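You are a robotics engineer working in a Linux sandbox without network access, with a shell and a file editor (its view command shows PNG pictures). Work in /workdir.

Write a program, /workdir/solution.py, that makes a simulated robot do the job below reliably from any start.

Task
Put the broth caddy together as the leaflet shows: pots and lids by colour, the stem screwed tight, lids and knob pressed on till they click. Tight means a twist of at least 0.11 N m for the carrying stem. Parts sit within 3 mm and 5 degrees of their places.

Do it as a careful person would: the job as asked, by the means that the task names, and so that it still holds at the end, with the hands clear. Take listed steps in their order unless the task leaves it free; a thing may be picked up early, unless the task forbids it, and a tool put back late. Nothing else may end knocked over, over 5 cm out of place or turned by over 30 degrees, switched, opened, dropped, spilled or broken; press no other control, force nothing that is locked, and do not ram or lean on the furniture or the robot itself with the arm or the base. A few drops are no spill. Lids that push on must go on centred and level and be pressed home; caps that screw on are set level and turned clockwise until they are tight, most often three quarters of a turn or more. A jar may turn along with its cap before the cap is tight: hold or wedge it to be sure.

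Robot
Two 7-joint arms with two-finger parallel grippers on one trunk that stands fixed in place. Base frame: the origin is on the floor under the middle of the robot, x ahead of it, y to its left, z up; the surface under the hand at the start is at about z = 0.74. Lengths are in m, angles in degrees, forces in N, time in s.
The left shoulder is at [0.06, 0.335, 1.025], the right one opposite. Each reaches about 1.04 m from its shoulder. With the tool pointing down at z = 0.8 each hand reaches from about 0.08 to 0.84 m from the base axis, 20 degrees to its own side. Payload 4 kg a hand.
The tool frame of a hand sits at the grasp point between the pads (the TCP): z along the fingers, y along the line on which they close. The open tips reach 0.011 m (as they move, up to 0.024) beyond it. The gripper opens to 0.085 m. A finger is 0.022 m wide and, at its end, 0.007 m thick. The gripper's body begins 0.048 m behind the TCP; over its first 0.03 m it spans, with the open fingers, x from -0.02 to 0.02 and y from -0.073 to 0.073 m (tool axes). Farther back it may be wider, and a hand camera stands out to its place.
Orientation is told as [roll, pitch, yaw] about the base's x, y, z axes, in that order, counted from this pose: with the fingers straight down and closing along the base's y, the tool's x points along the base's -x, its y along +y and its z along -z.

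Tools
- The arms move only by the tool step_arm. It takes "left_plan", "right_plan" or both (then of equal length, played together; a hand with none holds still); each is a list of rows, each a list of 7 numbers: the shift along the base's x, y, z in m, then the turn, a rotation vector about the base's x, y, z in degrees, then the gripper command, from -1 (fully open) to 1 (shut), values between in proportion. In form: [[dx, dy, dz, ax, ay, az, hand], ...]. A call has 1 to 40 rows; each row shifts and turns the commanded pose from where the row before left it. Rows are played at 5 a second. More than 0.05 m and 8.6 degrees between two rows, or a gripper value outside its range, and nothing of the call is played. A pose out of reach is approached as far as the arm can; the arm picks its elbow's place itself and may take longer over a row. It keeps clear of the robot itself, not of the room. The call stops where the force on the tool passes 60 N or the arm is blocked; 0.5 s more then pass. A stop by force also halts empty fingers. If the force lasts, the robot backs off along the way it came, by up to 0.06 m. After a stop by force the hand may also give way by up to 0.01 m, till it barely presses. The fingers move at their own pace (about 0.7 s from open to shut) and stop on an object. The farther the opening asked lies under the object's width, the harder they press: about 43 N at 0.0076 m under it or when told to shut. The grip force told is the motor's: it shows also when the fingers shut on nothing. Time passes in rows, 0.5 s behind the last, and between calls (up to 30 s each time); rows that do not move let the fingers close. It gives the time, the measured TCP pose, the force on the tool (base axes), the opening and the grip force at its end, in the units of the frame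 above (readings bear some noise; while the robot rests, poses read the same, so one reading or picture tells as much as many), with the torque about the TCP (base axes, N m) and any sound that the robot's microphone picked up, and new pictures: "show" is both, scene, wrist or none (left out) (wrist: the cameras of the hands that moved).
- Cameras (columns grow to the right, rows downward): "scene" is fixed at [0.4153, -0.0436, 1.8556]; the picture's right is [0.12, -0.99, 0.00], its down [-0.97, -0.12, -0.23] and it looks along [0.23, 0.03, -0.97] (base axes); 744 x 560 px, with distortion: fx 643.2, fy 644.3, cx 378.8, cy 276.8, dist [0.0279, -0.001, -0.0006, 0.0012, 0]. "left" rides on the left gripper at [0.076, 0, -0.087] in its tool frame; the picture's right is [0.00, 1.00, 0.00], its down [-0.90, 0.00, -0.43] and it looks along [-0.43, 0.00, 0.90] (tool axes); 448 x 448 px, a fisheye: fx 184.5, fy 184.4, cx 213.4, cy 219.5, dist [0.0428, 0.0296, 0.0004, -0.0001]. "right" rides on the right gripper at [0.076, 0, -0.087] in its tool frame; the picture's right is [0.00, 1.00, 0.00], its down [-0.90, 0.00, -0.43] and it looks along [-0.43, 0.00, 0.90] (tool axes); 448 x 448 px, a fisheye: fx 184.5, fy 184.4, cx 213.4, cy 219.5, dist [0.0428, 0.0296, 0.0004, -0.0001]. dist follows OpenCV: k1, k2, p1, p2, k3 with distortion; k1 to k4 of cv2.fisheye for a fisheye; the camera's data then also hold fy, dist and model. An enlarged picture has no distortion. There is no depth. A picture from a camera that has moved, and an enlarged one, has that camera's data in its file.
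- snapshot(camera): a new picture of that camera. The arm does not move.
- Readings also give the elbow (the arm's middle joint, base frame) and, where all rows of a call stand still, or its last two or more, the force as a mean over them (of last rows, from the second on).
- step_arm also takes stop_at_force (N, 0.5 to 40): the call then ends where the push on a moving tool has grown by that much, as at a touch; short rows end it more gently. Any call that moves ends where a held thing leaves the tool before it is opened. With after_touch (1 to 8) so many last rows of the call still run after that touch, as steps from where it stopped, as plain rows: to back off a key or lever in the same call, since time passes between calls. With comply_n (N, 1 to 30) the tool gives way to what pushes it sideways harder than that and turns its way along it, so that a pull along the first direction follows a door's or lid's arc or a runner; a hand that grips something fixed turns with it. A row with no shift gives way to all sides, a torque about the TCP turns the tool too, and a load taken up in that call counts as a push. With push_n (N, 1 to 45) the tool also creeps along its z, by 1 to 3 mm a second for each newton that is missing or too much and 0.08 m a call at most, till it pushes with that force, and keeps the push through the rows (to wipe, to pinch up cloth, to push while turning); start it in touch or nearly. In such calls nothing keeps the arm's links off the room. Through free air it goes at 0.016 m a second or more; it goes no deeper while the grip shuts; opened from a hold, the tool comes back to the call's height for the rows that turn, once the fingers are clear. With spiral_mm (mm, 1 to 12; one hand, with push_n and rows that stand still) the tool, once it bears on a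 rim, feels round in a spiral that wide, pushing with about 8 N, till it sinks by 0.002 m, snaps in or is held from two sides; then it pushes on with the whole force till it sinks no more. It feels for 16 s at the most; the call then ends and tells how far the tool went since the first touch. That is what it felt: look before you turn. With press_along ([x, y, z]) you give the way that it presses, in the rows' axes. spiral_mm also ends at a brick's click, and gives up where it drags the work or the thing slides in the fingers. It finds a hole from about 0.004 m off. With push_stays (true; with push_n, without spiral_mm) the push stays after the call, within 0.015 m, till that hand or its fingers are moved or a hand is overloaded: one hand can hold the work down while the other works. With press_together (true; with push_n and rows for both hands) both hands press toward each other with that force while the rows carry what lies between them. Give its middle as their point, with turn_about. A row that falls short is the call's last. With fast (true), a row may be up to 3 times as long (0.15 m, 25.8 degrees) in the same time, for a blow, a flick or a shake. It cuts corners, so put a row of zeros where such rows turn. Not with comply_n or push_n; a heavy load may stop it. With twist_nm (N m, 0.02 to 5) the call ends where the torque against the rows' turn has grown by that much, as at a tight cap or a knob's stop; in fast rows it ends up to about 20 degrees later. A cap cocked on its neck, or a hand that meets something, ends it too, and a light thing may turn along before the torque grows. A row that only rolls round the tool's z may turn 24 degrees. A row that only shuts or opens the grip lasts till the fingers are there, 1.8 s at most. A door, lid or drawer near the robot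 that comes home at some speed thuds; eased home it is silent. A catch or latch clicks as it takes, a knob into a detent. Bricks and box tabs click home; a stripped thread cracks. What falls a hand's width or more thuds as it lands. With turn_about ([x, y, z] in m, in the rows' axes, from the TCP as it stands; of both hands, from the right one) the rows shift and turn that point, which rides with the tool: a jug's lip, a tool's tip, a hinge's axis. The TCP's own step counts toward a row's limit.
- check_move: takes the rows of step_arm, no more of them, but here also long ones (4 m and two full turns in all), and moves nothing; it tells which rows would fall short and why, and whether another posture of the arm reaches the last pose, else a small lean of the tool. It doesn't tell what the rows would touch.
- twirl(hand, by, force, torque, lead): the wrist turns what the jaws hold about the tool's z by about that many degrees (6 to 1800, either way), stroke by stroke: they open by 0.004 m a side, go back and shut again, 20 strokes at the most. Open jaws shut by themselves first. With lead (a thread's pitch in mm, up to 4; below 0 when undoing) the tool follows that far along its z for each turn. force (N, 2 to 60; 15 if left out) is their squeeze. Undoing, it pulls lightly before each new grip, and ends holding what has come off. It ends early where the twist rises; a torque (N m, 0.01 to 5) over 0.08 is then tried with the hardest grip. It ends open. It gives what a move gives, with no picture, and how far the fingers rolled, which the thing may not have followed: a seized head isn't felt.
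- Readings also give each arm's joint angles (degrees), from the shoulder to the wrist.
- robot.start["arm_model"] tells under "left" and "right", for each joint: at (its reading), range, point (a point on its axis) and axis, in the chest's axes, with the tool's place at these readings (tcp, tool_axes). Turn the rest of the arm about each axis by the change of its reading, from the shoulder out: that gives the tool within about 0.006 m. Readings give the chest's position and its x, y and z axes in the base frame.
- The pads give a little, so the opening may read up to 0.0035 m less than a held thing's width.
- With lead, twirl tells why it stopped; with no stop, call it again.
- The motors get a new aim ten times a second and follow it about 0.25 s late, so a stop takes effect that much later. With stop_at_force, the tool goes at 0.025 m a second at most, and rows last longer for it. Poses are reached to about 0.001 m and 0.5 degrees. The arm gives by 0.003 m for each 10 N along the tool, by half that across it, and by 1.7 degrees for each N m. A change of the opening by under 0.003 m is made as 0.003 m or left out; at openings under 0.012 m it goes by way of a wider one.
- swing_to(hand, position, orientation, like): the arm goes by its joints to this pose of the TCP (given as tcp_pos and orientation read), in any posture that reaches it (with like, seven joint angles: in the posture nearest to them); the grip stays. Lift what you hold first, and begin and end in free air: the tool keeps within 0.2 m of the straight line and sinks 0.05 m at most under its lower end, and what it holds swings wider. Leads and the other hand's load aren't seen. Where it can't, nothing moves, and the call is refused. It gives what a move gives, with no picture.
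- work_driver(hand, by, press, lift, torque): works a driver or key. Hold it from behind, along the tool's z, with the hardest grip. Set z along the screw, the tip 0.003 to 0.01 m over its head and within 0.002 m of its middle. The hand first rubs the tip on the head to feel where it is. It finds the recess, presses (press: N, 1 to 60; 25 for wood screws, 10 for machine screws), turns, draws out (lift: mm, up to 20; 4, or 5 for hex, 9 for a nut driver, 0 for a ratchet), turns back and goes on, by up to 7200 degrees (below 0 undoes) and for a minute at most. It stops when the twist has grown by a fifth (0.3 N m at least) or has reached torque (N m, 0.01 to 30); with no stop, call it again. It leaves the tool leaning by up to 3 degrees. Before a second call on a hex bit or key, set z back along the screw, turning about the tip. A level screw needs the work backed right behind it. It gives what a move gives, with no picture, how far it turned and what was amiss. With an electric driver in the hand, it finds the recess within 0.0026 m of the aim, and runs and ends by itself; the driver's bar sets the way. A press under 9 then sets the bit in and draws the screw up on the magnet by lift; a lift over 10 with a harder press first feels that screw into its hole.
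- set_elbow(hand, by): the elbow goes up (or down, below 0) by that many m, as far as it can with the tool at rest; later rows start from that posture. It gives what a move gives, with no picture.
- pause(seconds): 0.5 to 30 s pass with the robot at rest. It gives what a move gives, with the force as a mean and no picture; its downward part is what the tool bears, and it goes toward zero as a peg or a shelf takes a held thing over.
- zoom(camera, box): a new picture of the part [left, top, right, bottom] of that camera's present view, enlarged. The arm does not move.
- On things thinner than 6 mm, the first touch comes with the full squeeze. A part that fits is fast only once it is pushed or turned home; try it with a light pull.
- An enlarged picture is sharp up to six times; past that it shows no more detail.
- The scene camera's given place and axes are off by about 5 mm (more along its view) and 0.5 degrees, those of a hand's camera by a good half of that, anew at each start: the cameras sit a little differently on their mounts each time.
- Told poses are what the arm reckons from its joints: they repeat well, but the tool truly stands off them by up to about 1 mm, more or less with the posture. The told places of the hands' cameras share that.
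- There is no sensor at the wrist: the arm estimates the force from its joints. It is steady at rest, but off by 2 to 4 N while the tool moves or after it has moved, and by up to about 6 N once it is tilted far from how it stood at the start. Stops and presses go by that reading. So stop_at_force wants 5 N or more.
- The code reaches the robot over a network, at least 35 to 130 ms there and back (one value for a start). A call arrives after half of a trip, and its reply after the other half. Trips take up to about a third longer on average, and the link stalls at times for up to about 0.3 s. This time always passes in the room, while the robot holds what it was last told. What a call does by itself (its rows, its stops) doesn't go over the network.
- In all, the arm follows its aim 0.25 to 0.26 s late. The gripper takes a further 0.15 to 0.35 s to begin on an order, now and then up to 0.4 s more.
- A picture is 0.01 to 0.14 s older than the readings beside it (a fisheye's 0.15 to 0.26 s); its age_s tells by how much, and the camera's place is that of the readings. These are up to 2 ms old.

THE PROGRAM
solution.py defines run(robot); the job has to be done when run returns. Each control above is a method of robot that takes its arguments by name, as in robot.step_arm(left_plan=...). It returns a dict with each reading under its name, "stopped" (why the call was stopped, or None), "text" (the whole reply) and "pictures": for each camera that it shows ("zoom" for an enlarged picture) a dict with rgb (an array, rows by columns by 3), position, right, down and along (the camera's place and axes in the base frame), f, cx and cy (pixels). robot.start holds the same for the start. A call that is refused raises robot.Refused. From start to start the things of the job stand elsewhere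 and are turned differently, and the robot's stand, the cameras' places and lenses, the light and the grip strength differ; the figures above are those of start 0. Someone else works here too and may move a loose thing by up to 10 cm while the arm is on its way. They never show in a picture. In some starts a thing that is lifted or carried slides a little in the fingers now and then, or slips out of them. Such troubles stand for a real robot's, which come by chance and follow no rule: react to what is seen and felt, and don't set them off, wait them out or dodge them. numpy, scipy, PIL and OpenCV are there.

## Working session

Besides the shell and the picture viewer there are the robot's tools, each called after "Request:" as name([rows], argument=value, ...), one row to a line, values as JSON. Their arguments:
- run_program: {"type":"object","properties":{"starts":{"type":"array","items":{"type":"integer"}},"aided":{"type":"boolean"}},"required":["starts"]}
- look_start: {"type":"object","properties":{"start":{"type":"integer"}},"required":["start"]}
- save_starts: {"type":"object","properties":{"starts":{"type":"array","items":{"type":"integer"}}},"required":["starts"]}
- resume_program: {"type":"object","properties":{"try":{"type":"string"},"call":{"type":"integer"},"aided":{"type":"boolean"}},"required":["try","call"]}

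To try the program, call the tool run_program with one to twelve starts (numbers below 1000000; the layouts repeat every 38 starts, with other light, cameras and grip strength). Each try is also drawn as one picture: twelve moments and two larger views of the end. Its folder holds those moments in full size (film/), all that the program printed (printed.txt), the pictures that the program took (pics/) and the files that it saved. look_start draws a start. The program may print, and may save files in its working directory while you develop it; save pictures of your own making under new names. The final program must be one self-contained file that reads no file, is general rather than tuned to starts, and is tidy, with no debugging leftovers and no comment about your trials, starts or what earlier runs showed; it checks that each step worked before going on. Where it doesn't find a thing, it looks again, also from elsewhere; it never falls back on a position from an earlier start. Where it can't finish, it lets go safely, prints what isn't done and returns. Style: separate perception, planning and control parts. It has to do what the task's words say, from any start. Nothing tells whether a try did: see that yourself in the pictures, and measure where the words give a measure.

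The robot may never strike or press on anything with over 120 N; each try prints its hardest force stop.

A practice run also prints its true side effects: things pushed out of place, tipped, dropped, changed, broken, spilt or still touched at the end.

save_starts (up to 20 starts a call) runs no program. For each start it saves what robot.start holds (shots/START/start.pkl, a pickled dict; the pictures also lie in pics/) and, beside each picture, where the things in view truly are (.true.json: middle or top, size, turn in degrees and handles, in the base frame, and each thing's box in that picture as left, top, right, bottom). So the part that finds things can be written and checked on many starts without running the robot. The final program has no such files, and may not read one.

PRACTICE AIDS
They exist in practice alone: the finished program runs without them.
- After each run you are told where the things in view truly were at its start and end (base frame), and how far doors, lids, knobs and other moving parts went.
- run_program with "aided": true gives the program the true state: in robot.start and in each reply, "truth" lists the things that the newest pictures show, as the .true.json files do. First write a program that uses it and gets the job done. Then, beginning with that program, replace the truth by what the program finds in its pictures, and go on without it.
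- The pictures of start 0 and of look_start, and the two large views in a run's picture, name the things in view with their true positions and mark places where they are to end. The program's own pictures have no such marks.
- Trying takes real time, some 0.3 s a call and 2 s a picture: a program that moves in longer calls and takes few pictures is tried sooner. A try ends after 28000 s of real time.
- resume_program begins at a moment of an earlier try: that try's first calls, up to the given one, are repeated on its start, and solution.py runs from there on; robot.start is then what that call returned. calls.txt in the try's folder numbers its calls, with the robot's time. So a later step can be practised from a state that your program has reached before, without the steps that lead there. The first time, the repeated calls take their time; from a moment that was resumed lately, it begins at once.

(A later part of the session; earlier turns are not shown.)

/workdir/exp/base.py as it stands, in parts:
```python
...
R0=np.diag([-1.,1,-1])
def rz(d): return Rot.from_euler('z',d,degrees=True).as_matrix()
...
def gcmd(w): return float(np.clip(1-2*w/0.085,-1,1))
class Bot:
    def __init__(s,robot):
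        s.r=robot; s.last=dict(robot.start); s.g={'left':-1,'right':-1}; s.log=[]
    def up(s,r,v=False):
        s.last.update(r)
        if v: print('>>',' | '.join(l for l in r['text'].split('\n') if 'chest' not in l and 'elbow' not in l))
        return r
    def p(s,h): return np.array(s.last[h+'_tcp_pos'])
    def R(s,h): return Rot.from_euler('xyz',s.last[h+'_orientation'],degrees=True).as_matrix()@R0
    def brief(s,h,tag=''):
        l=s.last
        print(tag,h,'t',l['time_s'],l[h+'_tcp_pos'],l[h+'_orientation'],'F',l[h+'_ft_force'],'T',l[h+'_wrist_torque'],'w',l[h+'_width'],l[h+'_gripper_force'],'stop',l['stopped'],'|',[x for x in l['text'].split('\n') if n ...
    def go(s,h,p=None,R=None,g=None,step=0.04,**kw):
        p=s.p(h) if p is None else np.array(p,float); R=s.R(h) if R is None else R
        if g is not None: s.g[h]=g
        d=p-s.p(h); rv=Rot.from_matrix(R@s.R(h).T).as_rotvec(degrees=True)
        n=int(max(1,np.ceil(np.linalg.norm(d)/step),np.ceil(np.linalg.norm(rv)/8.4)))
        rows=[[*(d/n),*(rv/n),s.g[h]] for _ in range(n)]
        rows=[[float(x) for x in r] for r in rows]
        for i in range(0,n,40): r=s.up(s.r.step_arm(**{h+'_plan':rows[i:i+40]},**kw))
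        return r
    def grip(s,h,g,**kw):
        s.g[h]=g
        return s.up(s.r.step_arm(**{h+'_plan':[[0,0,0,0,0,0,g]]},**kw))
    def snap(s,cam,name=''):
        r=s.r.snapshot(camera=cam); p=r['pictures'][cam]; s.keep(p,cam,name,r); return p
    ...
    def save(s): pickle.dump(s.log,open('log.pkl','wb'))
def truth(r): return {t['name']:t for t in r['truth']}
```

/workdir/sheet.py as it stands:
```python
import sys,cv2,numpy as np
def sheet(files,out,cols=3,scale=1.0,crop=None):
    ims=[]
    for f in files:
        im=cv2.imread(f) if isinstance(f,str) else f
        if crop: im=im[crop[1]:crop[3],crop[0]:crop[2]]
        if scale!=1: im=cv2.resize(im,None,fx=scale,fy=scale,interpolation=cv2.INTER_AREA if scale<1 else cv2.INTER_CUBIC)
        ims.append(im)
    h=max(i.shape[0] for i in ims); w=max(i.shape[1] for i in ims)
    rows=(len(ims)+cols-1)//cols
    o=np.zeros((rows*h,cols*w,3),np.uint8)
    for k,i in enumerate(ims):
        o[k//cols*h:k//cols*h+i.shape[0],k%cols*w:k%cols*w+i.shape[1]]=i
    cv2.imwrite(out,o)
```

Request:
run_program(starts=[32], aided=true)

```text
start 32: the program ran to its end; ended at 185 s after 39 calls; force stops 0; side effects: none; picture: runs/005_start32/film.png
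truly, at the start (base frame, m): broth caddy middle [0.568, -0.054, 0.759], turned -84.0 degrees; red broth pot middle [0.61, 0.152, 0.777], turned -90.0 degrees; yellow broth pot middle [0.454, 0.304, 0.774], turned -171.0 degrees; green broth pot middle [0.635, 0.369, 0.773], turned -40.0 degrees; blue broth pot middle [0.559, 0.359, 0.775], turned -177.0 degrees; white broth pot middle [0.484, 0.125, 0.777], turned 148.0 degrees; carrying stem middle [0.7, 0.152, 0.792], turned -90.0 degrees; carrying knob middle [0.787, -0.436, 0.76], turned -10.0 degrees; red pot lid middle [0.538, -0.481, 0.756], turned -13.0 degrees; yellow pot lid middle [0.739, -0.26, 0.76], turned -86.0 degrees; green pot lid middle [0.61, -0.272, 0.76], turned -90.0 degrees; blue pot lid middle [0.651, -0.441, 0.76], turned -27.0 degrees; white pot lid middle [0.528, -0.307, 0.76], turned -55.0 degrees; pot board middle [0.63, 0.212, 0.744], turned -90.0 degrees; lid board middle [0.63, -0.332, 0.744], turned -90.0 degrees
truly, at the end (base frame, m): broth caddy middle [0.57, -0.051, 0.759], turned -120.0 degrees; red broth pot middle [0.61, 0.152, 0.777], turned -90.0 degrees; yellow broth pot middle [0.454, 0.304, 0.774], turned -171.0 degrees; green broth pot middle [0.635, 0.369, 0.773], turned -40.0 degrees; blue broth pot middle [0.559, 0.359, 0.775], turned -177.0 degrees; white broth pot middle [0.484, 0.125, 0.777], turned 148.0 degrees; carrying stem middle [0.57, -0.051, 0.811], turned -118.0 degrees; carrying knob middle [0.787, -0.436, 0.76], turned -10.0 degrees; red pot lid middle [0.538, -0.481, 0.756], turned -13.0 degrees; yellow pot lid middle [0.739, -0.26, 0.76], turned -86.0 degrees; green pot lid middle [0.61, -0.272, 0.76], turned -90.0 degrees; blue pot lid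 middle [0.651, -0.441, 0.76], turned -27.0 degrees; white pot lid middle [0.528, -0.307, 0.76], turned -55.0 degrees; lid board middle [0.63, -0.332, 0.744], turned -90.0 degrees; pot board middle [0.63, 0.212, 0.744], turned -90.0 degrees; broth caddy leaflet middle [0.9, -0.06, 0.873], turned -90.0 degrees
 now the measured one | ["left joints allow a turn about the tool's z of: [120.0, -270.0]", 'stopped in row 4 (left hand): the torque grew by the amount asked; the commanded pose is now the measured one']
   TRUE {'name': 'carrying stem', 'centre': [0.568, -0.055, 0.815], 'yaw': -118.0, 'tilt': 0, 'foot_top_z': [0.771, 0.86]}
   TRUE {'name': 'broth caddy', 'centre': [0.568, -0.055, 0.759], 'yaw': -83.0, 'tilt': 0, 'foot_top_z': [0.74, 0.778]}
twirl left t 53.3 [0.5693, -0.0531, 0.8443] [-0.2, 0.3, 62.2] F [2.0, 0.9, 0.2] T [-0.28, 0.32, -0.2] w 0.0376 0.1 stop None | ['fingers rolled: 360.0', 'strokes: 4']
   TRUE {'name': 'carrying stem', 'centre': [0.57, -0.054, 0.814], 'yaw': -118.0, 'tilt': 0, 'foot_top_z': [0.77, 0.859]}
   TRUE {'name': 'broth caddy', 'centre': [0.57, -0.054, 0.759], 'yaw': -89.0, 'tilt': 0, 'foot_top_z': [0.74, 0.778]}
twirl left t 86.2 [0.5689, -0.0527, 0.844] [-0.7, 0.6, 61.6] F [3.6, -0.4, 0.7] T [-0.13, 0.67, 0.15] w 0.0376 0.0 stop None | ['fingers rolled: 360.0', 'strokes: 4']
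   TRUE {'name': 'carrying stem', 'centre': [0.569, -0.053, 0.813], 'yaw': -119.0, 'tilt': 0, 'foot_top_z': [0.769, 0.858]}
   TRUE {'name': 'broth caddy', 'centre': [0.569, -0.053, 0.759], 'yaw': -91.0, 'tilt': 0, 'foot_top_z': [0.74, 0.778]}
twirl left t 119.1 [0.5706, -0.051, 0.8435] [-0.6, 0.9, 61.3] F [2.8, 0.0, -0.8] T [-0.16, 0.57, 0.01] w 0.0376 0.1 stop None | ['fingers rolled: 360.0', 'strokes: 4']
   TRUE {'name': 'carrying stem', 'centre': [0.571, -0.051, 0.812], 'yaw': -119.0, 'tilt': 0, 'foot_top_z': [0.767, 0.856]}
   TRUE {'name': 'broth caddy', 'centre': [0.571, -0.051, 0.759], 'yaw': -93.0, 'tilt': 0, 'foot_top_z': [0.74, 0.778]}
twirl left t 152.4 [0.571, -0.0497, 0.8427] [-0.4, 1.1, 61.1] F [1.6, -0.1, 0.1] T [-0.14, 0.37, -0.08] w 0.0376 0.1 stop None | ['fingers rolled: 360.0', 'strokes: 4']
   TRUE {'name': 'carrying stem', 'centre': [0.571, -0.05, 0.811], 'yaw': -119.0, 'tilt': 0, 'foot_top_z': [0.766, 0.855]}
   TRUE {'name': 'broth caddy', 'centre': [0.571, -0.05, 0.759], 'yaw': -129.0, 'tilt': 0, 'foot_top_z': [0.74, 0.778]}
twirl left t 185.3 [0.5703, -0.0499, 0.8428] [0.5, 1.4, 61.6] F [1.4, 0.6, 0.5] T [-0.2, 0.32, 0.01] w 0.0376 0.0 stop None | ['fingers rolled: 360.0', 'strokes: 4']
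   TRUE {'name': 'carrying stem', 'centre': [0.57, -0.051, 0.811], 'yaw': -118.0, 'tilt': 0, 'foot_top_z': [0.766, 0.855]}
   TRUE {'name': 'broth caddy', 'centre': [0.57, -0.051, 0.759], 'yaw': -120.0, 'tilt': 0, 'foot_top_z': [0.74, 0.778]}
```

```bash
cd /workdir; cut -c1-420 runs/005_start32/printed.txt | sed 's/"left joints allow[^"]*"//' | head -24; python3 -c "
from sheet import *
import glob
sheet(sorted(glob.glob('runs/005_start32/[01]*.png')),'/tmp/a.png',4,1)
"
```

```text
 left t 5.2 [0.6994, 0.1523, 0.9005] [0.2, 0.0, 89.9] F [3.0, 0.8, 0.3] T [-0.14, 0.48, -0.21] w 0.0504 0.0 stop None | []
 left t 6.1 [0.7009, 0.1514, 0.8231] [-0.1, 0.1, 89.9] F [1.6, -0.4, 0.4] T [-0.02, 0.2, -0.25] w 0.0504 0.0 stop None | []
 left t 6.9 [0.7001, 0.1526, 0.8226] [-0.3, -0.2, 90.3] F [1.0, -0.6, -0.1] T [0.04, 0.09, -0.23] w 0.0504 0.0 stop None | []
gripped left t 8.2 [0.6999, 0.1526, 0.8221] [-0.2, -0.1, 90.3] F [0.3, -0.8, -0.5] T [0.05, -0.01, -0.25] w 0.0248 28.7 stop None | []
 left t 9.3 [0.6994, 0.1514, 0.9013] [-0.1, -0.2, 89.9] F [2.7, 0.1, -0.3] T [-0.27, 0.5, -0.09] w 0.0248 29.5 stop None | []
 left t 12.0 [0.5687, -0.0523, 0.8995] [0.3, 0.4, 90.0] F [0.7, -0.1, -0.9] T [0.09, 0.29, -0.02] w 0.0248 28.9 stop None | []
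 left t 13.7 [0.5674, -0.0554, 0.858] [0.0, -0.1, 90.0] F [0.5, 1.5, -0.9] T [-0.32, 0.18, -0.14] w 0.0248 28.5 stop None | []
 left t 14.5 [0.5677, -0.0541, 0.8573] [0.0, -0.1, 90.0] F [0.5, 1.1, -1.3] T [-0.24, 0.15, -0.16] w 0.0248 29.2 stop None | []
zoom held [147, 157, 277, 288] 584.5 229.0 212.8 3.17 times; it has an f, cx and cy of its own
zoom caddy [99, 101, 323, 325] 289.2 229.8 239.9 1.57 times; it has an f, cx and cy of its own
   TRUE {'name': 'carrying stem', 'centre': [0.568, -0.055, 0.828], 'yaw': -90.0, 'tilt': 0, 'foot_top_z': [0.783, 0.872]}
   TRUE {'name': 'broth caddy', 'centre': [0.568, -0.054, 0.759], 'yaw': -84.0, 'tilt': 0, 'foot_top_z': [0.74, 0.778]}
touch left t 17.4 [0.5677, -0.0542, 0.8451] [-0.1, -0.1, 90.0] F [0.6, 0.6, 0.4] T [-0.28, 0.14, -0.02] w 0.0248 28.4 stop stopped in row 10 (left hand): the force on the tool changed by as much as was asked; the commanded pose now lies on the row's line, as far along as the tool got | [, "stopped in row 10 (left hand): the force on the tool changed by 
   TRUE {'name': 'carrying stem', 'centre': [0.568, -0.055, 0.816], 'yaw': -90.0, 'tilt': 0, 'foot_top_z': [0.771, 0.86]}
   TRUE {'name': 'broth caddy', 'centre': [0.568, -0.055, 0.759], 'yaw': -83.0, 'tilt': 0, 'foot_top_z': [0.74, 0.778]}
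push left t 19.1 [0.5677, -0.0543, 0.8451] [-0.1, -0.1, 90.0] F [-1.3, 2.4, 7.4] T [-0.21, 0.23, -0.04] w 0.0248 29.2 stop None | []
   TRUE {'name': 'carrying stem', 'centre': [0.568, -0.055, 0.816], 'yaw': -90.0, 'tilt': 0, 'foot_top_z': [0.771, 0.86]}
   TRUE {'name': 'broth caddy', 'centre': [0.568, -0.055, 0.759], 'yaw': -83.0, 'tilt': 0, 'foot_top_z': [0.74, 0.778]}
turn left t 21.2 [0.5677, -0.0543, 0.8451] [-0.1, 0.0, 62.4] F [2.6, 1.0, 4.0] T [-0.16, 0.44, -0.03] w 0.0248 28.2 stop stopped in row 4 (left hand): the torque grew by the amount asked; the commanded pose is now the measured one | [, 'stopped in row 4 (left hand): the torque grew by the amount asked; the commanded pose is now the measured one']
   TRUE {'name': 'carrying stem', 'centre': [0.568, -0.055, 0.815], 'yaw': -118.0, 'tilt': 0, 'foot_top_z': [0.771, 0.86]}
   TRUE {'name': 'broth caddy', 'centre': [0.568, -0.055, 0.759], 'yaw': -83.0, 'tilt': 0, 'foot_top_z': [0.74, 0.778]}
twirl left t 53.3 [0.5693, -0.0531, 0.8443] [-0.2, 0.3, 62.2] F [2.0, 0.9, 0.2] T [-0.28, 0.32, -0.2] w 0.0376 0.1 stop None | ['fingers rolled: 360.0', 'strokes: 4']
   TRUE {'name': 'carrying stem', 'centre': [0.57, -0.054, 0.814], 'yaw': -118.0, 'tilt': 0, 'foot_top_z': [0.77, 0.859]}
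   TRUE {'name': 'broth caddy', 'centre': [0.57, -0.054, 0.759], 'yaw': -89.0, 'tilt': 0, 'foot_top_z': [0.74, 0.778]}
```

View /tmp/a.png

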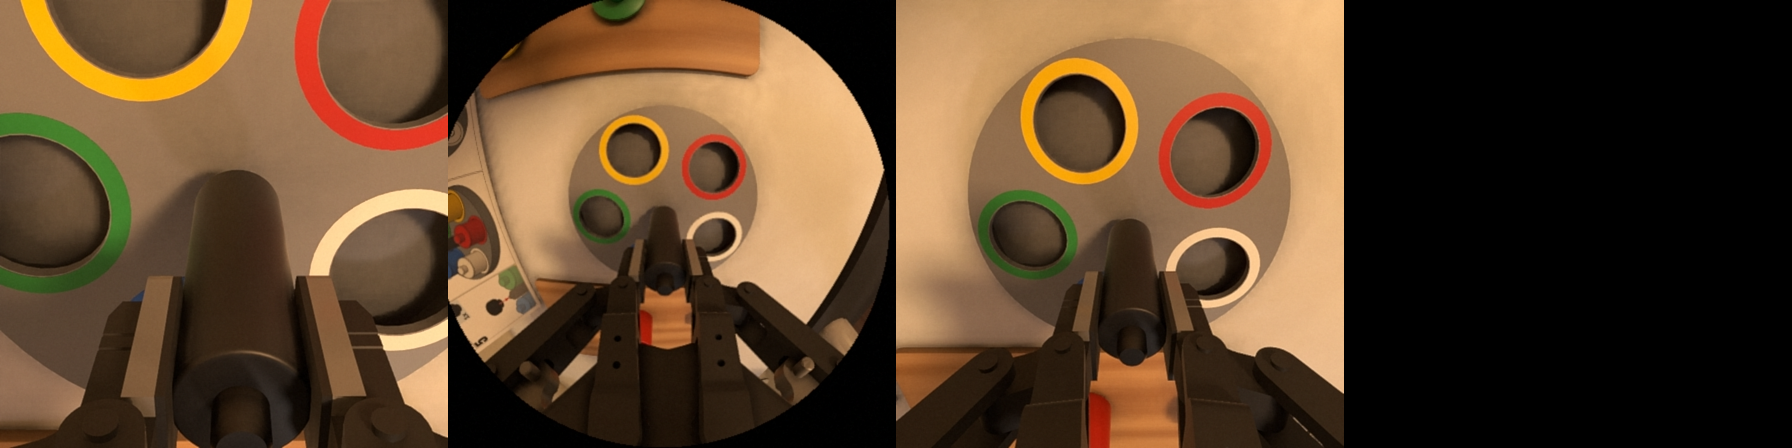

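```bash
cd /workdir && sed -i "s/if not x.startswith(('left_','right_','chest','time_s'))/if not x.startswith(('left_','right_','chest','time_s','stopped in')) and 'joints allow' not in x/" exp/base.py && cat > exp/e3.py <<'E'
def run(robot):
    b=Bot(robot); T=truth(robot.start)
    def tr(*names):
        r=robot.snapshot(camera='left'); t=truth(r); t.update(truth(robot.snapshot(camera='right')))
        for n in names: print('   TRUE',[v for k,v in t.get(n,{}).items() if k in('name','centre','yaw','tilt','foot_top_z')])
        return t
    c=np.array(T['broth caddy']['centre']); st=np.array(T['carrying stem']['centre'])
    b.go('right',[0.55,-0.35,1.0],rz(-90)@R0,g=1)
    Y=rz(150)@R0
    b.go('left',[st[0],st[1],0.9],Y,g=gcmd(0.05)); b.go('left',[st[0],st[1],0.9],Y)
    b.go('left',[st[0],st[1],0.823],Y)
    b.go('left',[st[0],st[1],0.823],Y)
    b.grip('left',1); b.brief('left','gripped')
    b.go('left',[st[0],st[1],0.90],Y)
    b.go('left',[c[0],c[1],0.90],Y)
    b.go('left',[c[0],c[1],0.858],Y)
    b.go('left',[c[0],c[1],0.858],Y); b.brief('left')
    b.go('left',[c[0],c[1],0.835],Y,step=0.002,stop_at_force=6); b.brief('left','touch')
    tr('carrying stem','broth caddy')
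    a=np.radians(-84+90-108); d=np.array([np.cos(a),np.sin(a),0])
    print('dir',d)
    lean=Rot.from_rotvec(np.cross([0,0,1],d)*np.radians(28)).as_matrix()
    Rh=lean@rz(np.degrees(a)-180)@R0
    tip=c+0.088*d; tip[2]=0.766
    p=tip-0.024*Rh[:,2]
    b.go('right',p+[0,-0.05,0.08],Rh); b.brief('right')
    b.go('right',p+[0,0,0.02],Rh); b.brief('right')
    b.go('right',p-[0,0,0.01],Rh,step=0.003,stop_at_force=6); b.brief('right','touch')
    b.up(robot.step_arm(right_plan=[[0,0,0,0,0,0,1]]*5,push_n=15,press_along=[0,0,-1],push_stays=True)); b.brief('right','push')
    b.snap('scene','hold')
    tr('carrying stem','broth caddy')
    for i in range(3):
        b.up(robot.twirl(hand='left',by=1080,force=20,torque=0.2,lead=1.25)); b.brief('left','twirl'); b.brief('right')
        tr('carrying stem','broth caddy')
    b.save()
E
cat exp/base.py exp/e3.py > solution.py
```

```text
(no output)
```

Request:
run_program(starts=[32], aided=true)

```text
start 32: the program ran to its end; ended at 213 s after 29 calls; force stops 0; side effects: none; picture: runs/006_start32/film.png
truly, at the start (base frame, m): broth caddy middle [0.568, -0.054, 0.759], turned -84.0 degrees; red broth pot middle [0.61, 0.152, 0.777], turned -90.0 degrees; yellow broth pot middle [0.454, 0.304, 0.774], turned -171.0 degrees; green broth pot middle [0.635, 0.369, 0.773], turned -40.0 degrees; blue broth pot middle [0.559, 0.359, 0.775], turned -177.0 degrees; white broth pot middle [0.484, 0.125, 0.777], turned 148.0 degrees; carrying stem middle [0.7, 0.152, 0.792], turned -90.0 degrees; carrying knob middle [0.787, -0.436, 0.76], turned -10.0 degrees; red pot lid middle [0.538, -0.481, 0.756], turned -13.0 degrees; yellow pot lid middle [0.739, -0.26, 0.76], turned -86.0 degrees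; green pot lid middle [0.61, -0.272, 0.76], turned -90.0 degrees; blue pot lid middle [0.651, -0.441, 0.76], turned -27.0 degrees; white pot lid middle [0.528, -0.307, 0.76], turned -55.0 degrees; pot board middle [0.63, 0.212, 0.744], turned -90.0 degrees; lid board middle [0.63, -0.332, 0.744], turned -90.0 degrees
truly, at the end (base frame, m): broth caddy middle [0.564, -0.052, 0.759], turned 88.0 degrees; red broth pot middle [0.61, 0.152, 0.777], turned -90.0 degrees; yellow broth pot middle [0.454, 0.304, 0.774], turned -171.0 degrees; green broth pot middle [0.635, 0.369, 0.773], turned -40.0 degrees; blue broth pot middle [0.559, 0.359, 0.775], turned -177.0 degrees; white broth pot middle [0.484, 0.125, 0.777], turned 148.0 degrees; carrying stem middle [0.564, -0.052, 0.811], turned 90.0 degrees; carrying knob middle [0.787, -0.436, 0.76], turned -10.0 degrees; red pot lid middle [0.538, -0.481, 0.756], turned -13.0 degrees; yellow pot lid middle [0.739, -0.26, 0.76], turned -86.0 degrees; green pot lid middle [0.61, -0.272, 0.76], turned -90.0 degrees; blue pot lid middle [0.651, -0.441, 0.76], turned -27.0 degrees; white pot lid middle [0.528, -0.307, 0.76], turned -55.0 degrees; lid board middle [0.63, -0.332, 0.744], turned -90.0 degrees; pot board middle [0.63, 0.212, 0.744], turned -90.0 degrees; broth caddy leaflet middle [0.9, -0.06, 0.873], turned -90.0 degrees
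 its end (1 is at the shoulder); short by 0.009 m and 8.0 degrees)']
 right t 24.1 [0.5469, -0.2136, 0.8777] [4.0, -27.1, 61.2] F [-0.8, -1.2, -0.5] T [0.09, -0.14, -0.03] w 0.0 23.0 stop None | ['right hand out of reach, approached as far as the arm can: row 1 (row 1: joint 7 at its end (1 is at the shoulder); short by 0.031 m and 5.0 degrees)']
touch right t 27.5 [0.5418, -0.205, 0.8447] [4.4, -26.4, 61.5] F [0.4, -0.9, 2.3] T [-0.25, 0.04, 0.12] w 0.0 23.4 stop None | ['right hand out of reach, approached as far as the arm can: row 14 (row 14: joint 7 at its end (1 is at the shoulder); short by 0.003 m and 1.0 degrees)']
push right t 28.6 [0.5415, -0.2061, 0.8351] [4.4, -26.4, 61.0] F [0.7, -0.6, 2.1] T [-0.09, 0.04, 0.12] w 0.0 23.7 stop None | ['right hand out of reach, approached as far as the arm can: row 3 (row 3: joint 7 at its end (1 is at the shoulder); short by 0.0 m and 0.0 degrees)']
   TRUE ['carrying stem', [0.568, -0.054, 0.816], -90.0, 0, [0.771, 0.86]]
   TRUE ['broth caddy', [0.568, -0.054, 0.759], -83.0, 0, [0.74, 0.778]]
twirl left t 93.9 [0.567, -0.0523, 0.8436] [-0.5, 0.2, -40.3] F [0.6, 1.0, -1.1] T [-0.28, 0.14, -0.16] w 0.0376 0.1 stop None | ['fingers rolled: 910.0', 'strokes: 6']
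 right t 93.9 [0.5407, -0.2054, 0.8211] [4.4, -26.4, 61.0] F [-1.0, -2.0, 1.3] T [-0.03, -0.03, 0.01] w 0.0 24.2 stop None | ['fingers rolled: 910.0', 'strokes: 6']
   TRUE ['carrying stem', [0.567, -0.052, 0.812], 79.0, 0, [0.768, 0.857]]
   TRUE ['broth caddy', [0.567, -0.052, 0.759], -102.0, 0, [0.74, 0.778]]
twirl left t 153.3 [0.5665, -0.0497, 0.8429] [0.6, 0.9, -30.6] F [1.5, 0.0, 0.6] T [-0.18, 0.28, -0.15] w 0.0376 0.1 stop None | ['fingers rolled: 710.0', 'strokes: 5']
 right t 153.3 [0.5407, -0.2054, 0.8211] [4.4, -26.4, 61.0] F [-0.6, -1.6, 0.4] T [0.0, -0.03, 0.03] w 0.0 23.4 stop None | ['fingers rolled: 710.0', 'strokes: 5']
   TRUE ['carrying stem', [0.567, -0.05, 0.811], 89.0, 0, [0.766, 0.855]]
   TRUE ['broth caddy', [0.567, -0.05, 0.759], 82.0, 0, [0.74, 0.778]]
twirl left t 213.1 [0.5653, -0.0522, 0.8429] [0.0, 0.5, -30.5] F [3.1, -1.0, -1.0] T [0.07, 0.53, -0.04] w 0.0376 0.0 stop None | ['fingers rolled: 720.0', 'strokes: 5']
 right t 213.1 [0.5407, -0.2054, 0.8211] [4.4, -26.4, 61.0] F [-0.7, -2.0, 0.2] T [0.09, 0.0, 0.13] w 0.0 23.2 stop None | ['fingers rolled: 720.0', 'strokes: 5']
   TRUE ['carrying stem', [0.564, -0.052, 0.811], 90.0, 0, [0.766, 0.855]]
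   TRUE ['broth caddy', [0.564, -0.052, 0.759], 88.0, 0, [0.74, 0.778]]
```

```bash
cd /workdir; cut -c1-420 runs/006_start32/printed.txt | head -16; tail -12 runs/006_start32/calls.txt
```

```text
gripped left t 10.7 [0.6996, 0.1519, 0.8216] [0.0, -0.2, 149.8] F [3.0, 1.4, -0.6] T [-0.46, 0.53, -0.09] w 0.0248 28.4 stop None | []
 left t 15.3 [0.5679, -0.0543, 0.8573] [0.0, 0.1, 150.0] F [2.2, -0.2, 0.5] T [-0.05, 0.4, -0.15] w 0.0248 28.9 stop None | []
touch left t 18.0 [0.5677, -0.0543, 0.8447] [0.1, 0.0, 150.0] F [0.8, 0.0, 0.9] T [-0.14, 0.27, -0.18] w 0.0248 29.0 stop stopped in row 11 (left hand): the force on the tool changed by as much as was asked; the commanded pose now lies on the row's line, as far along as the tool got | []
   TRUE ['carrying stem', [0.568, -0.054, 0.816], -90.0, 0, [0.771, 0.86]]
   TRUE ['broth caddy', [0.568, -0.054, 0.759], -83.0, 0, [0.74, 0.778]]
dir [-0.20791169 -0.9781476   0.        ]
 right t 23.3 [0.5476, -0.215, 0.8788] [4.0, -27.1, 60.7] F [-0.7, -1.6, 1.1] T [0.11, -0.07, -0.02] w 0.0 23.8 stop None | ['right hand out of reach, approached as far as the arm can: row 20 (row 20: joint 7 at its end (1 is at the shoulder); short by 0.009 m and 8.0 degrees)']
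 right t 24.1 [0.5469, -0.2136, 0.8777] [4.0, -27.1, 61.2] F [-0.8, -1.2, -0.5] T [0.09, -0.14, -0.03] w 0.0 23.0 stop None | ['right hand out of reach, approached as far as the arm can: row 1 (row 1: joint 7 at its end (1 is at the shoulder); short by 0.031 m and 5.0 degrees)']
touch right t 27.5 [0.5418, -0.205, 0.8447] [4.4, -26.4, 61.5] F [0.4, -0.9, 2.3] T [-0.25, 0.04, 0.12] w 0.0 23.4 stop None | ['right hand out of reach, approached as far as the arm can: row 14 (row 14: joint 7 at its end (1 is at the shoulder); short by 0.003 m and 1.0 degrees)']
push right t 28.6 [0.5415, -0.2061, 0.8351] [4.4, -26.4, 61.0] F [0.7, -0.6, 2.1] T [-0.09, 0.04, 0.12] w 0.0 23.7 stop None | ['right hand out of reach, approached as far as the arm can: row 3 (row 3: joint 7 at its end (1 is at the shoulder); short by 0.0 m and 0.0 degrees)']
   TRUE ['carrying stem', [0.568, -0.054, 0.816], -90.0, 0, [0.771, 0.86]]
   TRUE ['broth caddy', [0.568, -0.054, 0.759], -83.0, 0, [0.74, 0.778]]
twirl left t 93.9 [0.567, -0.0523, 0.8436] [-0.5, 0.2, -40.3] F [0.6, 1.0, -1.1] T [-0.28, 0.14, -0.16] w 0.0376 0.1 stop None | ['fingers rolled: 910.0', 'strokes: 6']
 right t 93.9 [0.5407, -0.2054, 0.8211] [4.4, -26.4, 61.0] F [-1.0, -2.0, 1.3] T [-0.03, -0.03, 0.01] w 0.0 24.2 stop None | ['fingers rolled: 910.0', 'strokes: 6']
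   TRUE ['carrying stem', [0.567, -0.052, 0.812], 79.0, 0, [0.768, 0.857]]
   TRUE ['broth caddy', [0.567, -0.052, 0.759], -102.0, 0, [0.74, 0.778]]
18 28.7 s snapshot
19 28.8 s snapshot
20 28.8 s snapshot
21 93.9 s twirl
22 94.0 s snapshot
23 94.0 s snapshot
24 153.3 s twirl
25 153.4 s snapshot
26 153.4 s snapshot
27 213.1 s twirl
28 213.3 s snapshot
29 213.3 s snapshot
```

```bash
cd /workdir && python3 - <<'E'
s=open('exp/base.py').read()
old=s[s.index("        d=p-s.p(h); rv="):s.index("        rows=[[float(x)")]
new='''        p0=s.p(h); l0,y0=split(h,p0,s.R(h)); l1,y1=split(h,p,R)
        if np.linalg.norm(Rot.from_matrix(R@s.R(h).T).as_rotvec(degrees=True))<15: y1=y0+(y1-y0+180)%360-180
        n=int(max(1,np.ceil(np.linalg.norm(p-p0)/step),np.ceil(np.hypot(np.degrees(np.linalg.norm(l1-l0)),y1-y0)/8.2)))
        Rs=[Rot.from_rotvec(l0+(l1-l0)*t).as_matrix()@rz(y0+(y1-y0)*t)@R0 for t in np.linspace(0,1,n+1)]
        rows=[[*((p-p0)/n),*Rot.from_matrix(Rs[i+1]@Rs[i].T).as_rotvec(degrees=True),s.g[h]] for i in range(n)]
'''
s=s.replace(old,new)
s=s.replace("class Bot:",'''def split(h,p,R):
    n=-R[:,2]; a=np.cross([0,0,1],n); l=a/max(np.linalg.norm(a),1e-9)*np.arccos(np.clip(n[2],-1,1))
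    M=Rot.from_rotvec(-l).as_matrix()@R@R0; y=np.degrees(np.arctan2(M[1,0],M[0,0]))
    sg=1 if h=='left' else -1; w=p+0.31*n-[0.06,0.335*sg,1.025]
    az=np.degrees(np.arctan2(w[1],w[0]))-sg*25
    return l,(az+(y-az)%360 if sg>0 else az-(az-y)%360)
class Bot:''')
open('exp/base.py','w').write(s)
E
cat > exp/e3.py <<'E'
import time
def run(robot):
    b=Bot(robot); T=truth(robot.start); t0=time.time()
    def tr(*names,cam='left'):
        r=robot.snapshot(camera=cam); t=truth(r)
        for n in names: print('   TRUE',[v for k,v in t.get(n,{}).items() if k in('name','centre','yaw','tilt','foot_top_z')],round(time.time()-t0))
        return t
    c=np.array(T['broth caddy']['centre']); st=np.array(T['carrying stem']['centre'])
    b.go('right',[0.55,-0.35,1.0],rz(-90)@R0,g=1)
    Y=rz(240)@R0
    b.go('left',[st[0],st[1],0.9],Y,g=gcmd(0.05)); b.go('left',[st[0],st[1],0.9],Y)
    b.go('left',[st[0],st[1],0.823],Y)
    b.go('left',[st[0],st[1],0.823],Y)
    b.grip('left',1); b.brief('left','gripped')
    b.go('left',[st[0],st[1],0.90],Y)
    b.go('left',[c[0],c[1],0.90],Y)
    b.go('left',[c[0],c[1],0.858],Y)
    b.go('left',[c[0],c[1],0.858],Y); b.brief('left')
    b.go('left',[c[0],c[1],0.835],Y,step=0.002,stop_at_force=6); b.brief('left','touch')
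    a=np.radians(-84+90-108); d=np.array([np.cos(a),np.sin(a),0])
    lean=Rot.from_rotvec(np.cross([0,0,1],d)*np.radians(28)).as_matrix()
    Rh=lean@rz(np.degrees(a)-180)@R0
    tip=c+0.088*d; tip[2]=0.766
    p=tip-0.024*Rh[:,2]
    b.go('right',p+[0,-0.05,0.08],Rh); b.brief('right')
    b.go('right',p+[0,0,0.02],Rh); b.brief('right')
    b.go('right',p-[0,0,0.01],Rh,step=0.003,stop_at_force=6); b.brief('right','touch')
    b.up(robot.step_arm(right_plan=[[0,0,0,0,0,0,1]]*5,push_n=20,press_along=[0,0,-1],push_stays=True)); b.brief('right','push')
    b.snap('scene','hold')
    tr('carrying stem','broth caddy')
    P=b.p('left'); P[:2]=c[:2]
    for i in range(5):
        b.up(robot.step_arm(left_plan=[[0,0,-1.25e-3*20/360,0,0,-20,1]]*12,twist_nm=0.4)); b.brief('left','stroke')
        tr('carrying stem','broth caddy')
        b.grip('left',gcmd(0.036))
        k=int(round((240-b.last['left_orientation'][2]%360)%360/20))
        b.up(robot.step_arm(left_plan=[[0,0,0,0,0,20,gcmd(0.036)]]*k))
        b.go('left',P,Y); b.brief('left','back')
        b.grip('left',1)
    for i in range(2):
        b.up(robot.twirl(hand='left',by=540,force=20,torque=0.2,lead=1.25)); b.brief('left','twirl'); b.brief('right')
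        tr('carrying stem','broth caddy')
    b.save()
E
cat exp/base.py exp/e3.py > solution.py
```

```text
(no output)
```

Request:
run_program(starts=[32,70], aided=true)

```text
start 32: the program ran to its end; ended at 122 s after 51 calls; force stops 0; side effects: caddy base is still touched; picture: runs/007_start32/film.png
truly, at the start (base frame, m): broth caddy middle [0.568, -0.054, 0.759], turned -84.0 degrees; red broth pot middle [0.61, 0.152, 0.777], turned -90.0 degrees; yellow broth pot middle [0.454, 0.304, 0.774], turned -171.0 degrees; green broth pot middle [0.635, 0.369, 0.773], turned -40.0 degrees; blue broth pot middle [0.559, 0.359, 0.775], turned -177.0 degrees; white broth pot middle [0.484, 0.125, 0.777], turned 148.0 degrees; carrying stem middle [0.7, 0.152, 0.792], turned -90.0 degrees; carrying knob middle [0.787, -0.436, 0.76], turned -10.0 degrees; red pot lid middle [0.538, -0.481, 0.756], turned -13.0 degrees; yellow pot lid middle [0.739, -0.26, 0.76], turned -86.0 degrees; green pot lid middle [0.61, -0.272, 0.76], turned -90.0 degrees; blue pot lid middle [0.651, -0.441, 0.76], turned -27.0 degrees; white pot lid middle [0.528, -0.307, 0.76], turned -55.0 degrees; pot board middle [0.63, 0.212, 0.744], turned -90.0 degrees; lid board middle [0.63, -0.332, 0.744], turned -90.0 degrees
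truly, at the end (base frame, m): broth caddy middle [0.569, -0.053, 0.759], turned -82.0 degrees; red broth pot middle [0.61, 0.152, 0.777], turned -90.0 degrees; yellow broth pot middle [0.454, 0.304, 0.774], turned -171.0 degrees; green broth pot middle [0.635, 0.369, 0.773], turned -40.0 degrees; blue broth pot middle [0.559, 0.359, 0.775], turned -177.0 degrees; white broth pot middle [0.484, 0.125, 0.777], turned 148.0 degrees; carrying stem middle [0.569, -0.053, 0.811], turned -88.0 degrees; carrying knob middle [0.787, -0.436, 0.76], turned -10.0 degrees; red pot lid middle [0.538, -0.481, 0.756], turned -13.0 degrees; yellow pot lid middle [0.739, -0.26, 0.76], turned -86.0 degrees; green pot lid middle [0.61, -0.272, 0.76], turned -90.0 degrees; white pot lid middle [0.528, -0.307, 0.76], turned -55.0 degrees; lid board middle [0.63, -0.332, 0.744], turned -90.0 degrees; pot board middle [0.63, 0.212, 0.744], turned -90.0 degrees; broth caddy leaflet middle [0.9, -0.06, 0.873], turned -90.0 degrees
], -68.0, 0, [0.769, 0.858]] 131
   TRUE ['broth caddy', [0.568, -0.053, 0.759], -82.0, 0, [0.74, 0.778]] 131
back left t 66.4 [0.5681, -0.0532, 0.8464] [-0.2, -0.1, -120.2] F [1.5, -0.1, 1.7] T [-0.06, 0.22, 0.02] w 0.0364 0.0 stop None | []
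stroke left t 71.8 [0.5683, -0.0531, 0.8465] [0.0, -0.4, -0.3] F [2.9, 0.6, 5.2] T [-0.05, 0.32, -0.19] w 0.0248 28.6 stop None | []
   TRUE ['carrying stem', [0.569, -0.053, 0.812], 51.0, 0, [0.768, 0.857]] 166
   TRUE ['broth caddy', [0.569, -0.053, 0.759], -82.0, 0, [0.74, 0.778]] 166
back left t 78.2 [0.568, -0.0542, 0.8465] [-0.2, 0.0, -120.1] F [1.8, -0.5, 0.0] T [-0.08, 0.29, 0.0] w 0.0364 0.0 stop None | []
stroke left t 83.4 [0.5707, -0.0534, 0.8462] [-0.2, -0.5, -0.4] F [3.6, 3.9, 2.4] T [-0.19, 0.27, -0.07] w 0.0248 28.3 stop None | []
   TRUE ['carrying stem', [0.57, -0.054, 0.811], 171.0, 0, [0.767, 0.856]] 208
   TRUE ['broth caddy', [0.57, -0.053, 0.759], -83.0, 0, [0.74, 0.778]] 208
back left t 89.8 [0.5675, -0.0538, 0.8449] [-0.1, -0.4, -120.2] F [2.5, -0.2, 0.7] T [-0.18, 0.36, -0.16] w 0.0364 0.1 stop None | []
twirl left t 109.7 [0.569, -0.0526, 0.8441] [0.1, 0.2, 35.5] F [2.5, -0.4, 1.4] T [0.06, 0.49, 0.1] w 0.0364 0.1 stop the twist at the wrist rose to the torque asked for | ['fingers rolled: 235.0', 'strokes: 3', 'stopped: the twist at the wrist rose to the torque asked for']
 right t 109.7 [0.5494, -0.1497, 0.792] [-0.6, -28.5, 78.6] F [-2.2, -1.8, 23.7] T [0.07, 0.21, 0.21] w 0.0 19.2 stop the twist at the wrist rose to the torque asked for | ['fingers rolled: 235.0', 'strokes: 3', 'stopped: the twist at the wrist rose to the torque asked for']
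   TRUE ['carrying stem', [0.57, -0.053, 0.811], -89.0, 0, [0.766, 0.855]] 295
   TRUE ['broth caddy', [0.57, -0.053, 0.759], -83.0, 0, [0.74, 0.778]] 295
twirl left t 121.6 [0.568, -0.0523, 0.8451] [-0.1, 0.0, 30.0] F [2.4, -0.7, -1.1] T [0.11, 0.35, 0.15] w 0.0376 0.1 stop the twist at the wrist rose to the torque asked for | ['fingers rolled: 2.0', 'strokes: 2', 'stopped: the twist at the wrist rose to the torque asked for']
 right t 121.6 [0.5495, -0.1497, 0.792] [-0.6, -28.4, 78.6] F [-1.0, 0.6, 19.9] T [-0.08, 0.09, 0.22] w 0.0 19.1 stop the twist at the wrist rose to the torque asked for | ['fingers rolled: 2.0', 'strokes: 2', 'stopped: the twist at the wrist rose to the torque asked for']
   TRUE ['carrying stem', [0.569, -0.053, 0.811], -88.0, 0, [0.766, 0.855]] 328
   TRUE ['broth caddy', [0.569, -0.053, 0.759], -82.0, 0, [0.74, 0.778]] 328

start 70: the program ran to its end; ended at 119 s after 51 calls; force stops 0; side effects: caddy base is still touched; picture: runs/007_start70/film.png
truly, at the start (base frame, m): broth caddy middle [0.568, -0.054, 0.759], turned -84.0 degrees; red broth pot middle [0.61, 0.152, 0.777], turned -90.0 degrees; yellow broth pot middle [0.454, 0.304, 0.774], turned -171.0 degrees; green broth pot middle [0.635, 0.369, 0.773], turned -40.0 degrees; blue broth pot middle [0.559, 0.359, 0.775], turned -177.0 degrees; white broth pot middle [0.484, 0.125, 0.777], turned 148.0 degrees; carrying stem middle [0.7, 0.152, 0.792], turned -90.0 degrees; carrying knob middle [0.787, -0.436, 0.76], turned -10.0 degrees; red pot lid middle [0.538, -0.481, 0.756], turned -13.0 degrees; yellow pot lid middle [0.739, -0.26, 0.76], turned -86.0 degrees; green pot lid middle [0.61, -0.272, 0.76], turned -90.0 degrees; blue pot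 lid middle [0.651, -0.441, 0.76], turned -27.0 degrees; white pot lid middle [0.528, -0.307, 0.76], turned -55.0 degrees; lid board middle [0.63, -0.332, 0.744], turned -90.0 degrees; pot board middle [0.63, 0.212, 0.744], turned -90.0 degrees
truly, at the end (base frame, m): broth caddy middle [0.569, -0.052, 0.759], turned -83.0 degrees; red broth pot middle [0.61, 0.152, 0.777], turned -90.0 degrees; yellow broth pot middle [0.454, 0.304, 0.774], turned -171.0 degrees; green broth pot middle [0.635, 0.369, 0.773], turned -40.0 degrees; blue broth pot middle [0.559, 0.359, 0.775], turned -177.0 degrees; white broth pot middle [0.484, 0.125, 0.777], turned 148.0 degrees; carrying stem middle [0.569, -0.052, 0.811], turned -80.0 degrees; carrying knob middle [0.787, -0.436, 0.76], turned -10.0 degrees; red pot lid middle [0.538, -0.481, 0.756], turned -13.0 degrees; yellow pot lid middle [0.739, -0.26, 0.76], turned -86.0 degrees; green pot lid middle [0.61, -0.272, 0.76], turned -90.0 degrees; blue pot lid middle [0.651, -0.441, 0.76], turned -27.0 degrees; lid board middle [0.63, -0.332, 0.744], turned -90.0 degrees; pot board middle [0.63, 0.212, 0.744], turned -90.0 degrees; broth caddy leaflet middle [0.9, -0.06, 0.873], turned -90.0 degrees
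0.769, 0.858]] 126
   TRUE ['broth caddy', [0.568, -0.053, 0.759], -83.0, 0, [0.74, 0.778]] 126
back left t 63.7 [0.568, -0.054, 0.8443] [-0.2, 0.0, -120.1] F [-0.8, 0.0, -0.8] T [0.13, -0.19, -0.19] w 0.0364 0.1 stop None | []
stroke left t 68.9 [0.5705, -0.0528, 0.8443] [-0.2, -0.4, -0.5] F [1.4, 2.2, -0.1] T [0.21, -0.37, -0.25] w 0.0248 31.2 stop None | []
   TRUE ['carrying stem', [0.569, -0.053, 0.812], 38.0, 0, [0.768, 0.857]] 160
   TRUE ['broth caddy', [0.569, -0.053, 0.759], -83.0, 0, [0.74, 0.778]] 160
back left t 75.5 [0.5675, -0.0534, 0.845] [0.1, -0.1, -120.3] F [-0.1, 0.8, -1.2] T [-0.13, 0.0, -0.17] w 0.0364 0.0 stop None | []
stroke left t 80.6 [0.5696, -0.0527, 0.845] [-0.1, -0.4, -0.3] F [1.6, 3.8, 0.0] T [-0.12, -0.22, -0.01] w 0.0248 31.8 stop None | []
   TRUE ['carrying stem', [0.569, -0.053, 0.811], 158.0, 0, [0.767, 0.856]] 202
   TRUE ['broth caddy', [0.569, -0.052, 0.759], -82.0, 0, [0.74, 0.778]] 202
back left t 86.8 [0.5679, -0.0534, 0.8446] [-0.1, 0.2, -120.5] F [0.5, -0.8, -0.4] T [0.04, 0.12, -0.23] w 0.0364 0.0 stop None | []
twirl left t 106.4 [0.568, -0.0527, 0.8448] [-0.1, -0.3, 53.4] F [0.1, -1.2, -3.7] T [0.33, -0.04, -0.1] w 0.0368 0.1 stop the twist at the wrist rose to the torque asked for | ['fingers rolled: 234.0', 'strokes: 3', 'stopped: the twist at the wrist rose to the torque asked for']
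 right t 106.4 [0.549, -0.1496, 0.7922] [-0.5, -28.3, 78.2] F [-3.4, 1.7, 19.5] T [0.22, 0.15, -0.15] w 0.0 22.3 stop the twist at the wrist rose to the torque asked for | ['fingers rolled: 234.0', 'strokes: 3', 'stopped: the twist at the wrist rose to the torque asked for']
   TRUE ['carrying stem', [0.569, -0.052, 0.811], -81.0, 0, [0.766, 0.855]] 285
   TRUE ['broth caddy', [0.569, -0.052, 0.759], -82.0, 0, [0.74, 0.778]] 285
twirl left t 118.5 [0.5681, -0.0522, 0.8441] [-0.4, -0.4, 49.2] F [-0.2, 0.6, -1.5] T [-0.02, -0.07, -0.1] w 0.036 0.1 stop the twist at the wrist rose to the torque asked for | ['fingers rolled: 2.0', 'strokes: 2', 'stopped: the twist at the wrist rose to the torque asked for']
 right t 118.5 [0.5492, -0.1492, 0.792] [-0.5, -28.3, 78.2] F [-3.7, 0.6, 22.2] T [0.23, 0.28, -0.15] w 0.0 22.1 stop the twist at the wrist rose to the torque asked for | ['fingers rolled: 2.0', 'strokes: 2', 'stopped: the twist at the wrist rose to the torque asked for']
   TRUE ['carrying stem', [0.569, -0.052, 0.811], -80.0, 0, [0.766, 0.855]] 319
   TRUE ['broth caddy', [0.569, -0.052, 0.759], -83.0, 0, [0.74, 0.778]] 319
```

```bash
cd /workdir; ls runs; cut -c1-330 runs/007_start32/printed.txt
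```

```text
003_start4
004_start32
005_start32
006_start32
007_start32
007_start70
gripped left t 13.1 [0.7002, 0.1526, 0.8231] [0.2, 0.1, -119.8] F [2.1, 0.2, 2.5] T [-0.05, 0.34, -0.07] w 0.0252 28.7 stop None | []
 left t 18.1 [0.5679, -0.0534, 0.8582] [0.2, 0.0, -120.1] F [2.0, -1.1, 0.9] T [0.05, 0.25, -0.14] w 0.0248 29.2 stop None | []
touch left t 20.6 [0.5683, -0.0536, 0.8462] [0.2, 0.2, -120.1] F [1.3, -0.4, 1.2] T [-0.11, 0.22, -0.09] w 0.0248 29.0 stop stopped in row 10 (left hand): the force on the tool changed by as much as was asked; the commanded pose now lies on the row's line, as far along as the tool got | []
 right t 26.0 [0.5474, -0.2015, 0.8672] [0.2, -28.1, 77.8] F [1.5, -1.0, 0.9] T [-0.02, 0.08, 0.07] w 0.0 22.9 stop None | []
 right t 27.0 [0.5473, -0.1513, 0.808] [-0.1, -28.0, 78.2] F [1.4, -0.9, 0.3] T [-0.15, 0.13, 0.06] w 0.0 23.4 stop None | []
touch right t 29.2 [0.5471, -0.1513, 0.7922] [-0.1, -28.0, 78.2] F [1.4, -0.5, 1.3] T [-0.13, 0.11, 0.19] w 0.0 23.6 stop stopped in row 8 (right hand): the force on the tool changed by as much as was asked; the commanded pose now lies on the row's line, as far along as the tool got | []
push right t 30.7 [0.5473, -0.1512, 0.7921] [-0.3, -28.2, 78.4] F [-4.2, -2.4, 19.7] T [-0.18, 0.16, 0.18] w 0.0 18.7 stop None | []
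   TRUE ['carrying stem', [0.569, -0.055, 0.816], -90.0, 0, [0.771, 0.86]] 48
   TRUE ['broth caddy', [0.569, -0.055, 0.759], -83.0, 0, [0.74, 0.778]] 48
stroke left t 35.3 [0.5682, -0.0537, 0.8455] [0.3, 0.2, -0.2] F [-0.7, -0.1, 1.0] T [0.0, 0.23, 0.08] w 0.0248 28.4 stop None | []
   TRUE ['carrying stem', [0.569, -0.054, 0.815], 30.0, 0, [0.77, 0.859]] 61
   TRUE ['broth caddy', [0.569, -0.054, 0.759], -83.0, 0, [0.74, 0.778]] 61
back left t 41.3 [0.5679, -0.0528, 0.8463] [-0.2, 0.2, -120.4] F [2.7, -0.6, 1.7] T [0.07, 0.41, -0.23] w 0.0364 0.1 stop None | []
stroke left t 49.1 [0.5684, -0.053, 0.846] [-0.1, 0.1, 22.4] F [2.7, 1.0, 2.5] T [-0.23, 0.01, 0.02] w 0.0248 28.9 stop stopped in row 12 (left hand): the torque grew by the amount asked; the commanded pose is now the measured one | []
   TRUE ['carrying stem', [0.569, -0.053, 0.814], 173.0, 0, [0.769, 0.858]] 99
   TRUE ['broth caddy', [0.569, -0.053, 0.759], -83.0, 0, [0.74, 0.778]] 99
back left t 54.8 [0.5677, -0.0534, 0.8462] [0.1, -0.2, -119.9] F [1.6, -1.5, 2.4] T [0.07, 0.39, -0.11] w 0.0364 0.2 stop None | []
stroke left t 60.2 [0.5689, -0.0533, 0.845] [-0.1, -0.3, -0.3] F [3.1, 1.8, -1.5] T [0.13, 0.22, -0.06] w 0.0248 28.9 stop None | []
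   TRUE ['carrying stem', [0.568, -0.053, 0.813], -68.0, 0, [0.769, 0.858]] 131
   TRUE ['broth caddy', [0.568, -0.053, 0.759], -82.0, 0, [0.74, 0.778]] 131
back left t 66.4 [0.5681, -0.0532, 0.8464] [-0.2, -0.1, -120.2] F [1.5, -0.1, 1.7] T [-0.06, 0.22, 0.02] w 0.0364 0.0 stop None | []
stroke left t 71.8 [0.5683, -0.0531, 0.8465] [0.0, -0.4, -0.3] F [2.9, 0.6, 5.2] T [-0.05, 0.32, -0.19] w 0.0248 28.6 stop None | []
   TRUE ['carrying stem', [0.569, -0.053, 0.812], 51.0, 0, [0.768, 0.857]] 166
   TRUE ['broth caddy', [0.569, -0.053, 0.759], -82.0, 0, [0.74, 0.778]] 166
back left t 78.2 [0.568, -0.0542, 0.8465] [-0.2, 0.0, -120.1] F [1.8, -0.5, 0.0] T [-0.08, 0.29, 0.0] w 0.0364 0.0 stop None | []
stroke left t 83.4 [0.5707, -0.0534, 0.8462] [-0.2, -0.5, -0.4] F [3.6, 3.9, 2.4] T [-0.19, 0.27, -0.07] w 0.0248 28.3 stop None | []
   TRUE ['carrying stem', [0.57, -0.054, 0.811], 171.0, 0, [0.767, 0.856]] 208
   TRUE ['broth caddy', [0.57, -0.053, 0.759], -83.0, 0, [0.74, 0.778]] 208
back left t 89.8 [0.5675, -0.0538, 0.8449] [-0.1, -0.4, -120.2] F [2.5, -0.2, 0.7] T [-0.18, 0.36, -0.16] w 0.0364 0.1 stop None | []
twirl left t 109.7 [0.569, -0.0526, 0.8441] [0.1, 0.2, 35.5] F [2.5, -0.4, 1.4] T [0.06, 0.49, 0.1] w 0.0364 0.1 stop the twist at the wrist rose to the torque asked for | ['fingers rolled: 235.0', 'strokes: 3', 'stopped: the twist at the wrist rose to the torque asked for']
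 right t 109.7 [0.5494, -0.1497, 0.792] [-0.6, -28.5, 78.6] F [-2.2, -1.8, 23.7] T [0.07, 0.21, 0.21] w 0.0 19.2 stop the twist at the wrist rose to the torque asked for | ['fingers rolled: 235.0', 'strokes: 3', 'stopped: the twist at the wrist rose to the torque asked for']
   TRUE ['carrying stem', [0.57, -0.053, 0.811], -89.0, 0, [0.766, 0.855]] 295
   TRUE ['broth caddy', [0.57, -0.053, 0.759], -83.0, 0, [0.74, 0.778]] 295
twirl left t 121.6 [0.568, -0.0523, 0.8451] [-0.1, 0.0, 30.0] F [2.4, -0.7, -1.1] T [0.11, 0.35, 0.15] w 0.0376 0.1 stop the twist at the wrist rose to the torque asked for | ['fingers rolled: 2.0', 'strokes: 2', 'stopped: the twist at the wrist rose to the torque asked for']
 right t 121.6 [0.5495, -0.1497, 0.792] [-0.6, -28.4, 78.6] F [-1.0, 0.6, 19.9] T [-0.08, 0.09, 0.22] w 0.0 19.1 stop the twist at the wrist rose to the torque asked for | ['fingers rolled: 2.0', 'strokes: 2', 'stopped: the twist at the wrist rose to the torque asked for']
   TRUE ['carrying stem', [0.569, -0.053, 0.811], -88.0, 0, [0.766, 0.855]] 328
   TRUE ['broth caddy', [0.569, -0.053, 0.759], -82.0, 0, [0.74, 0.778]] 328
```

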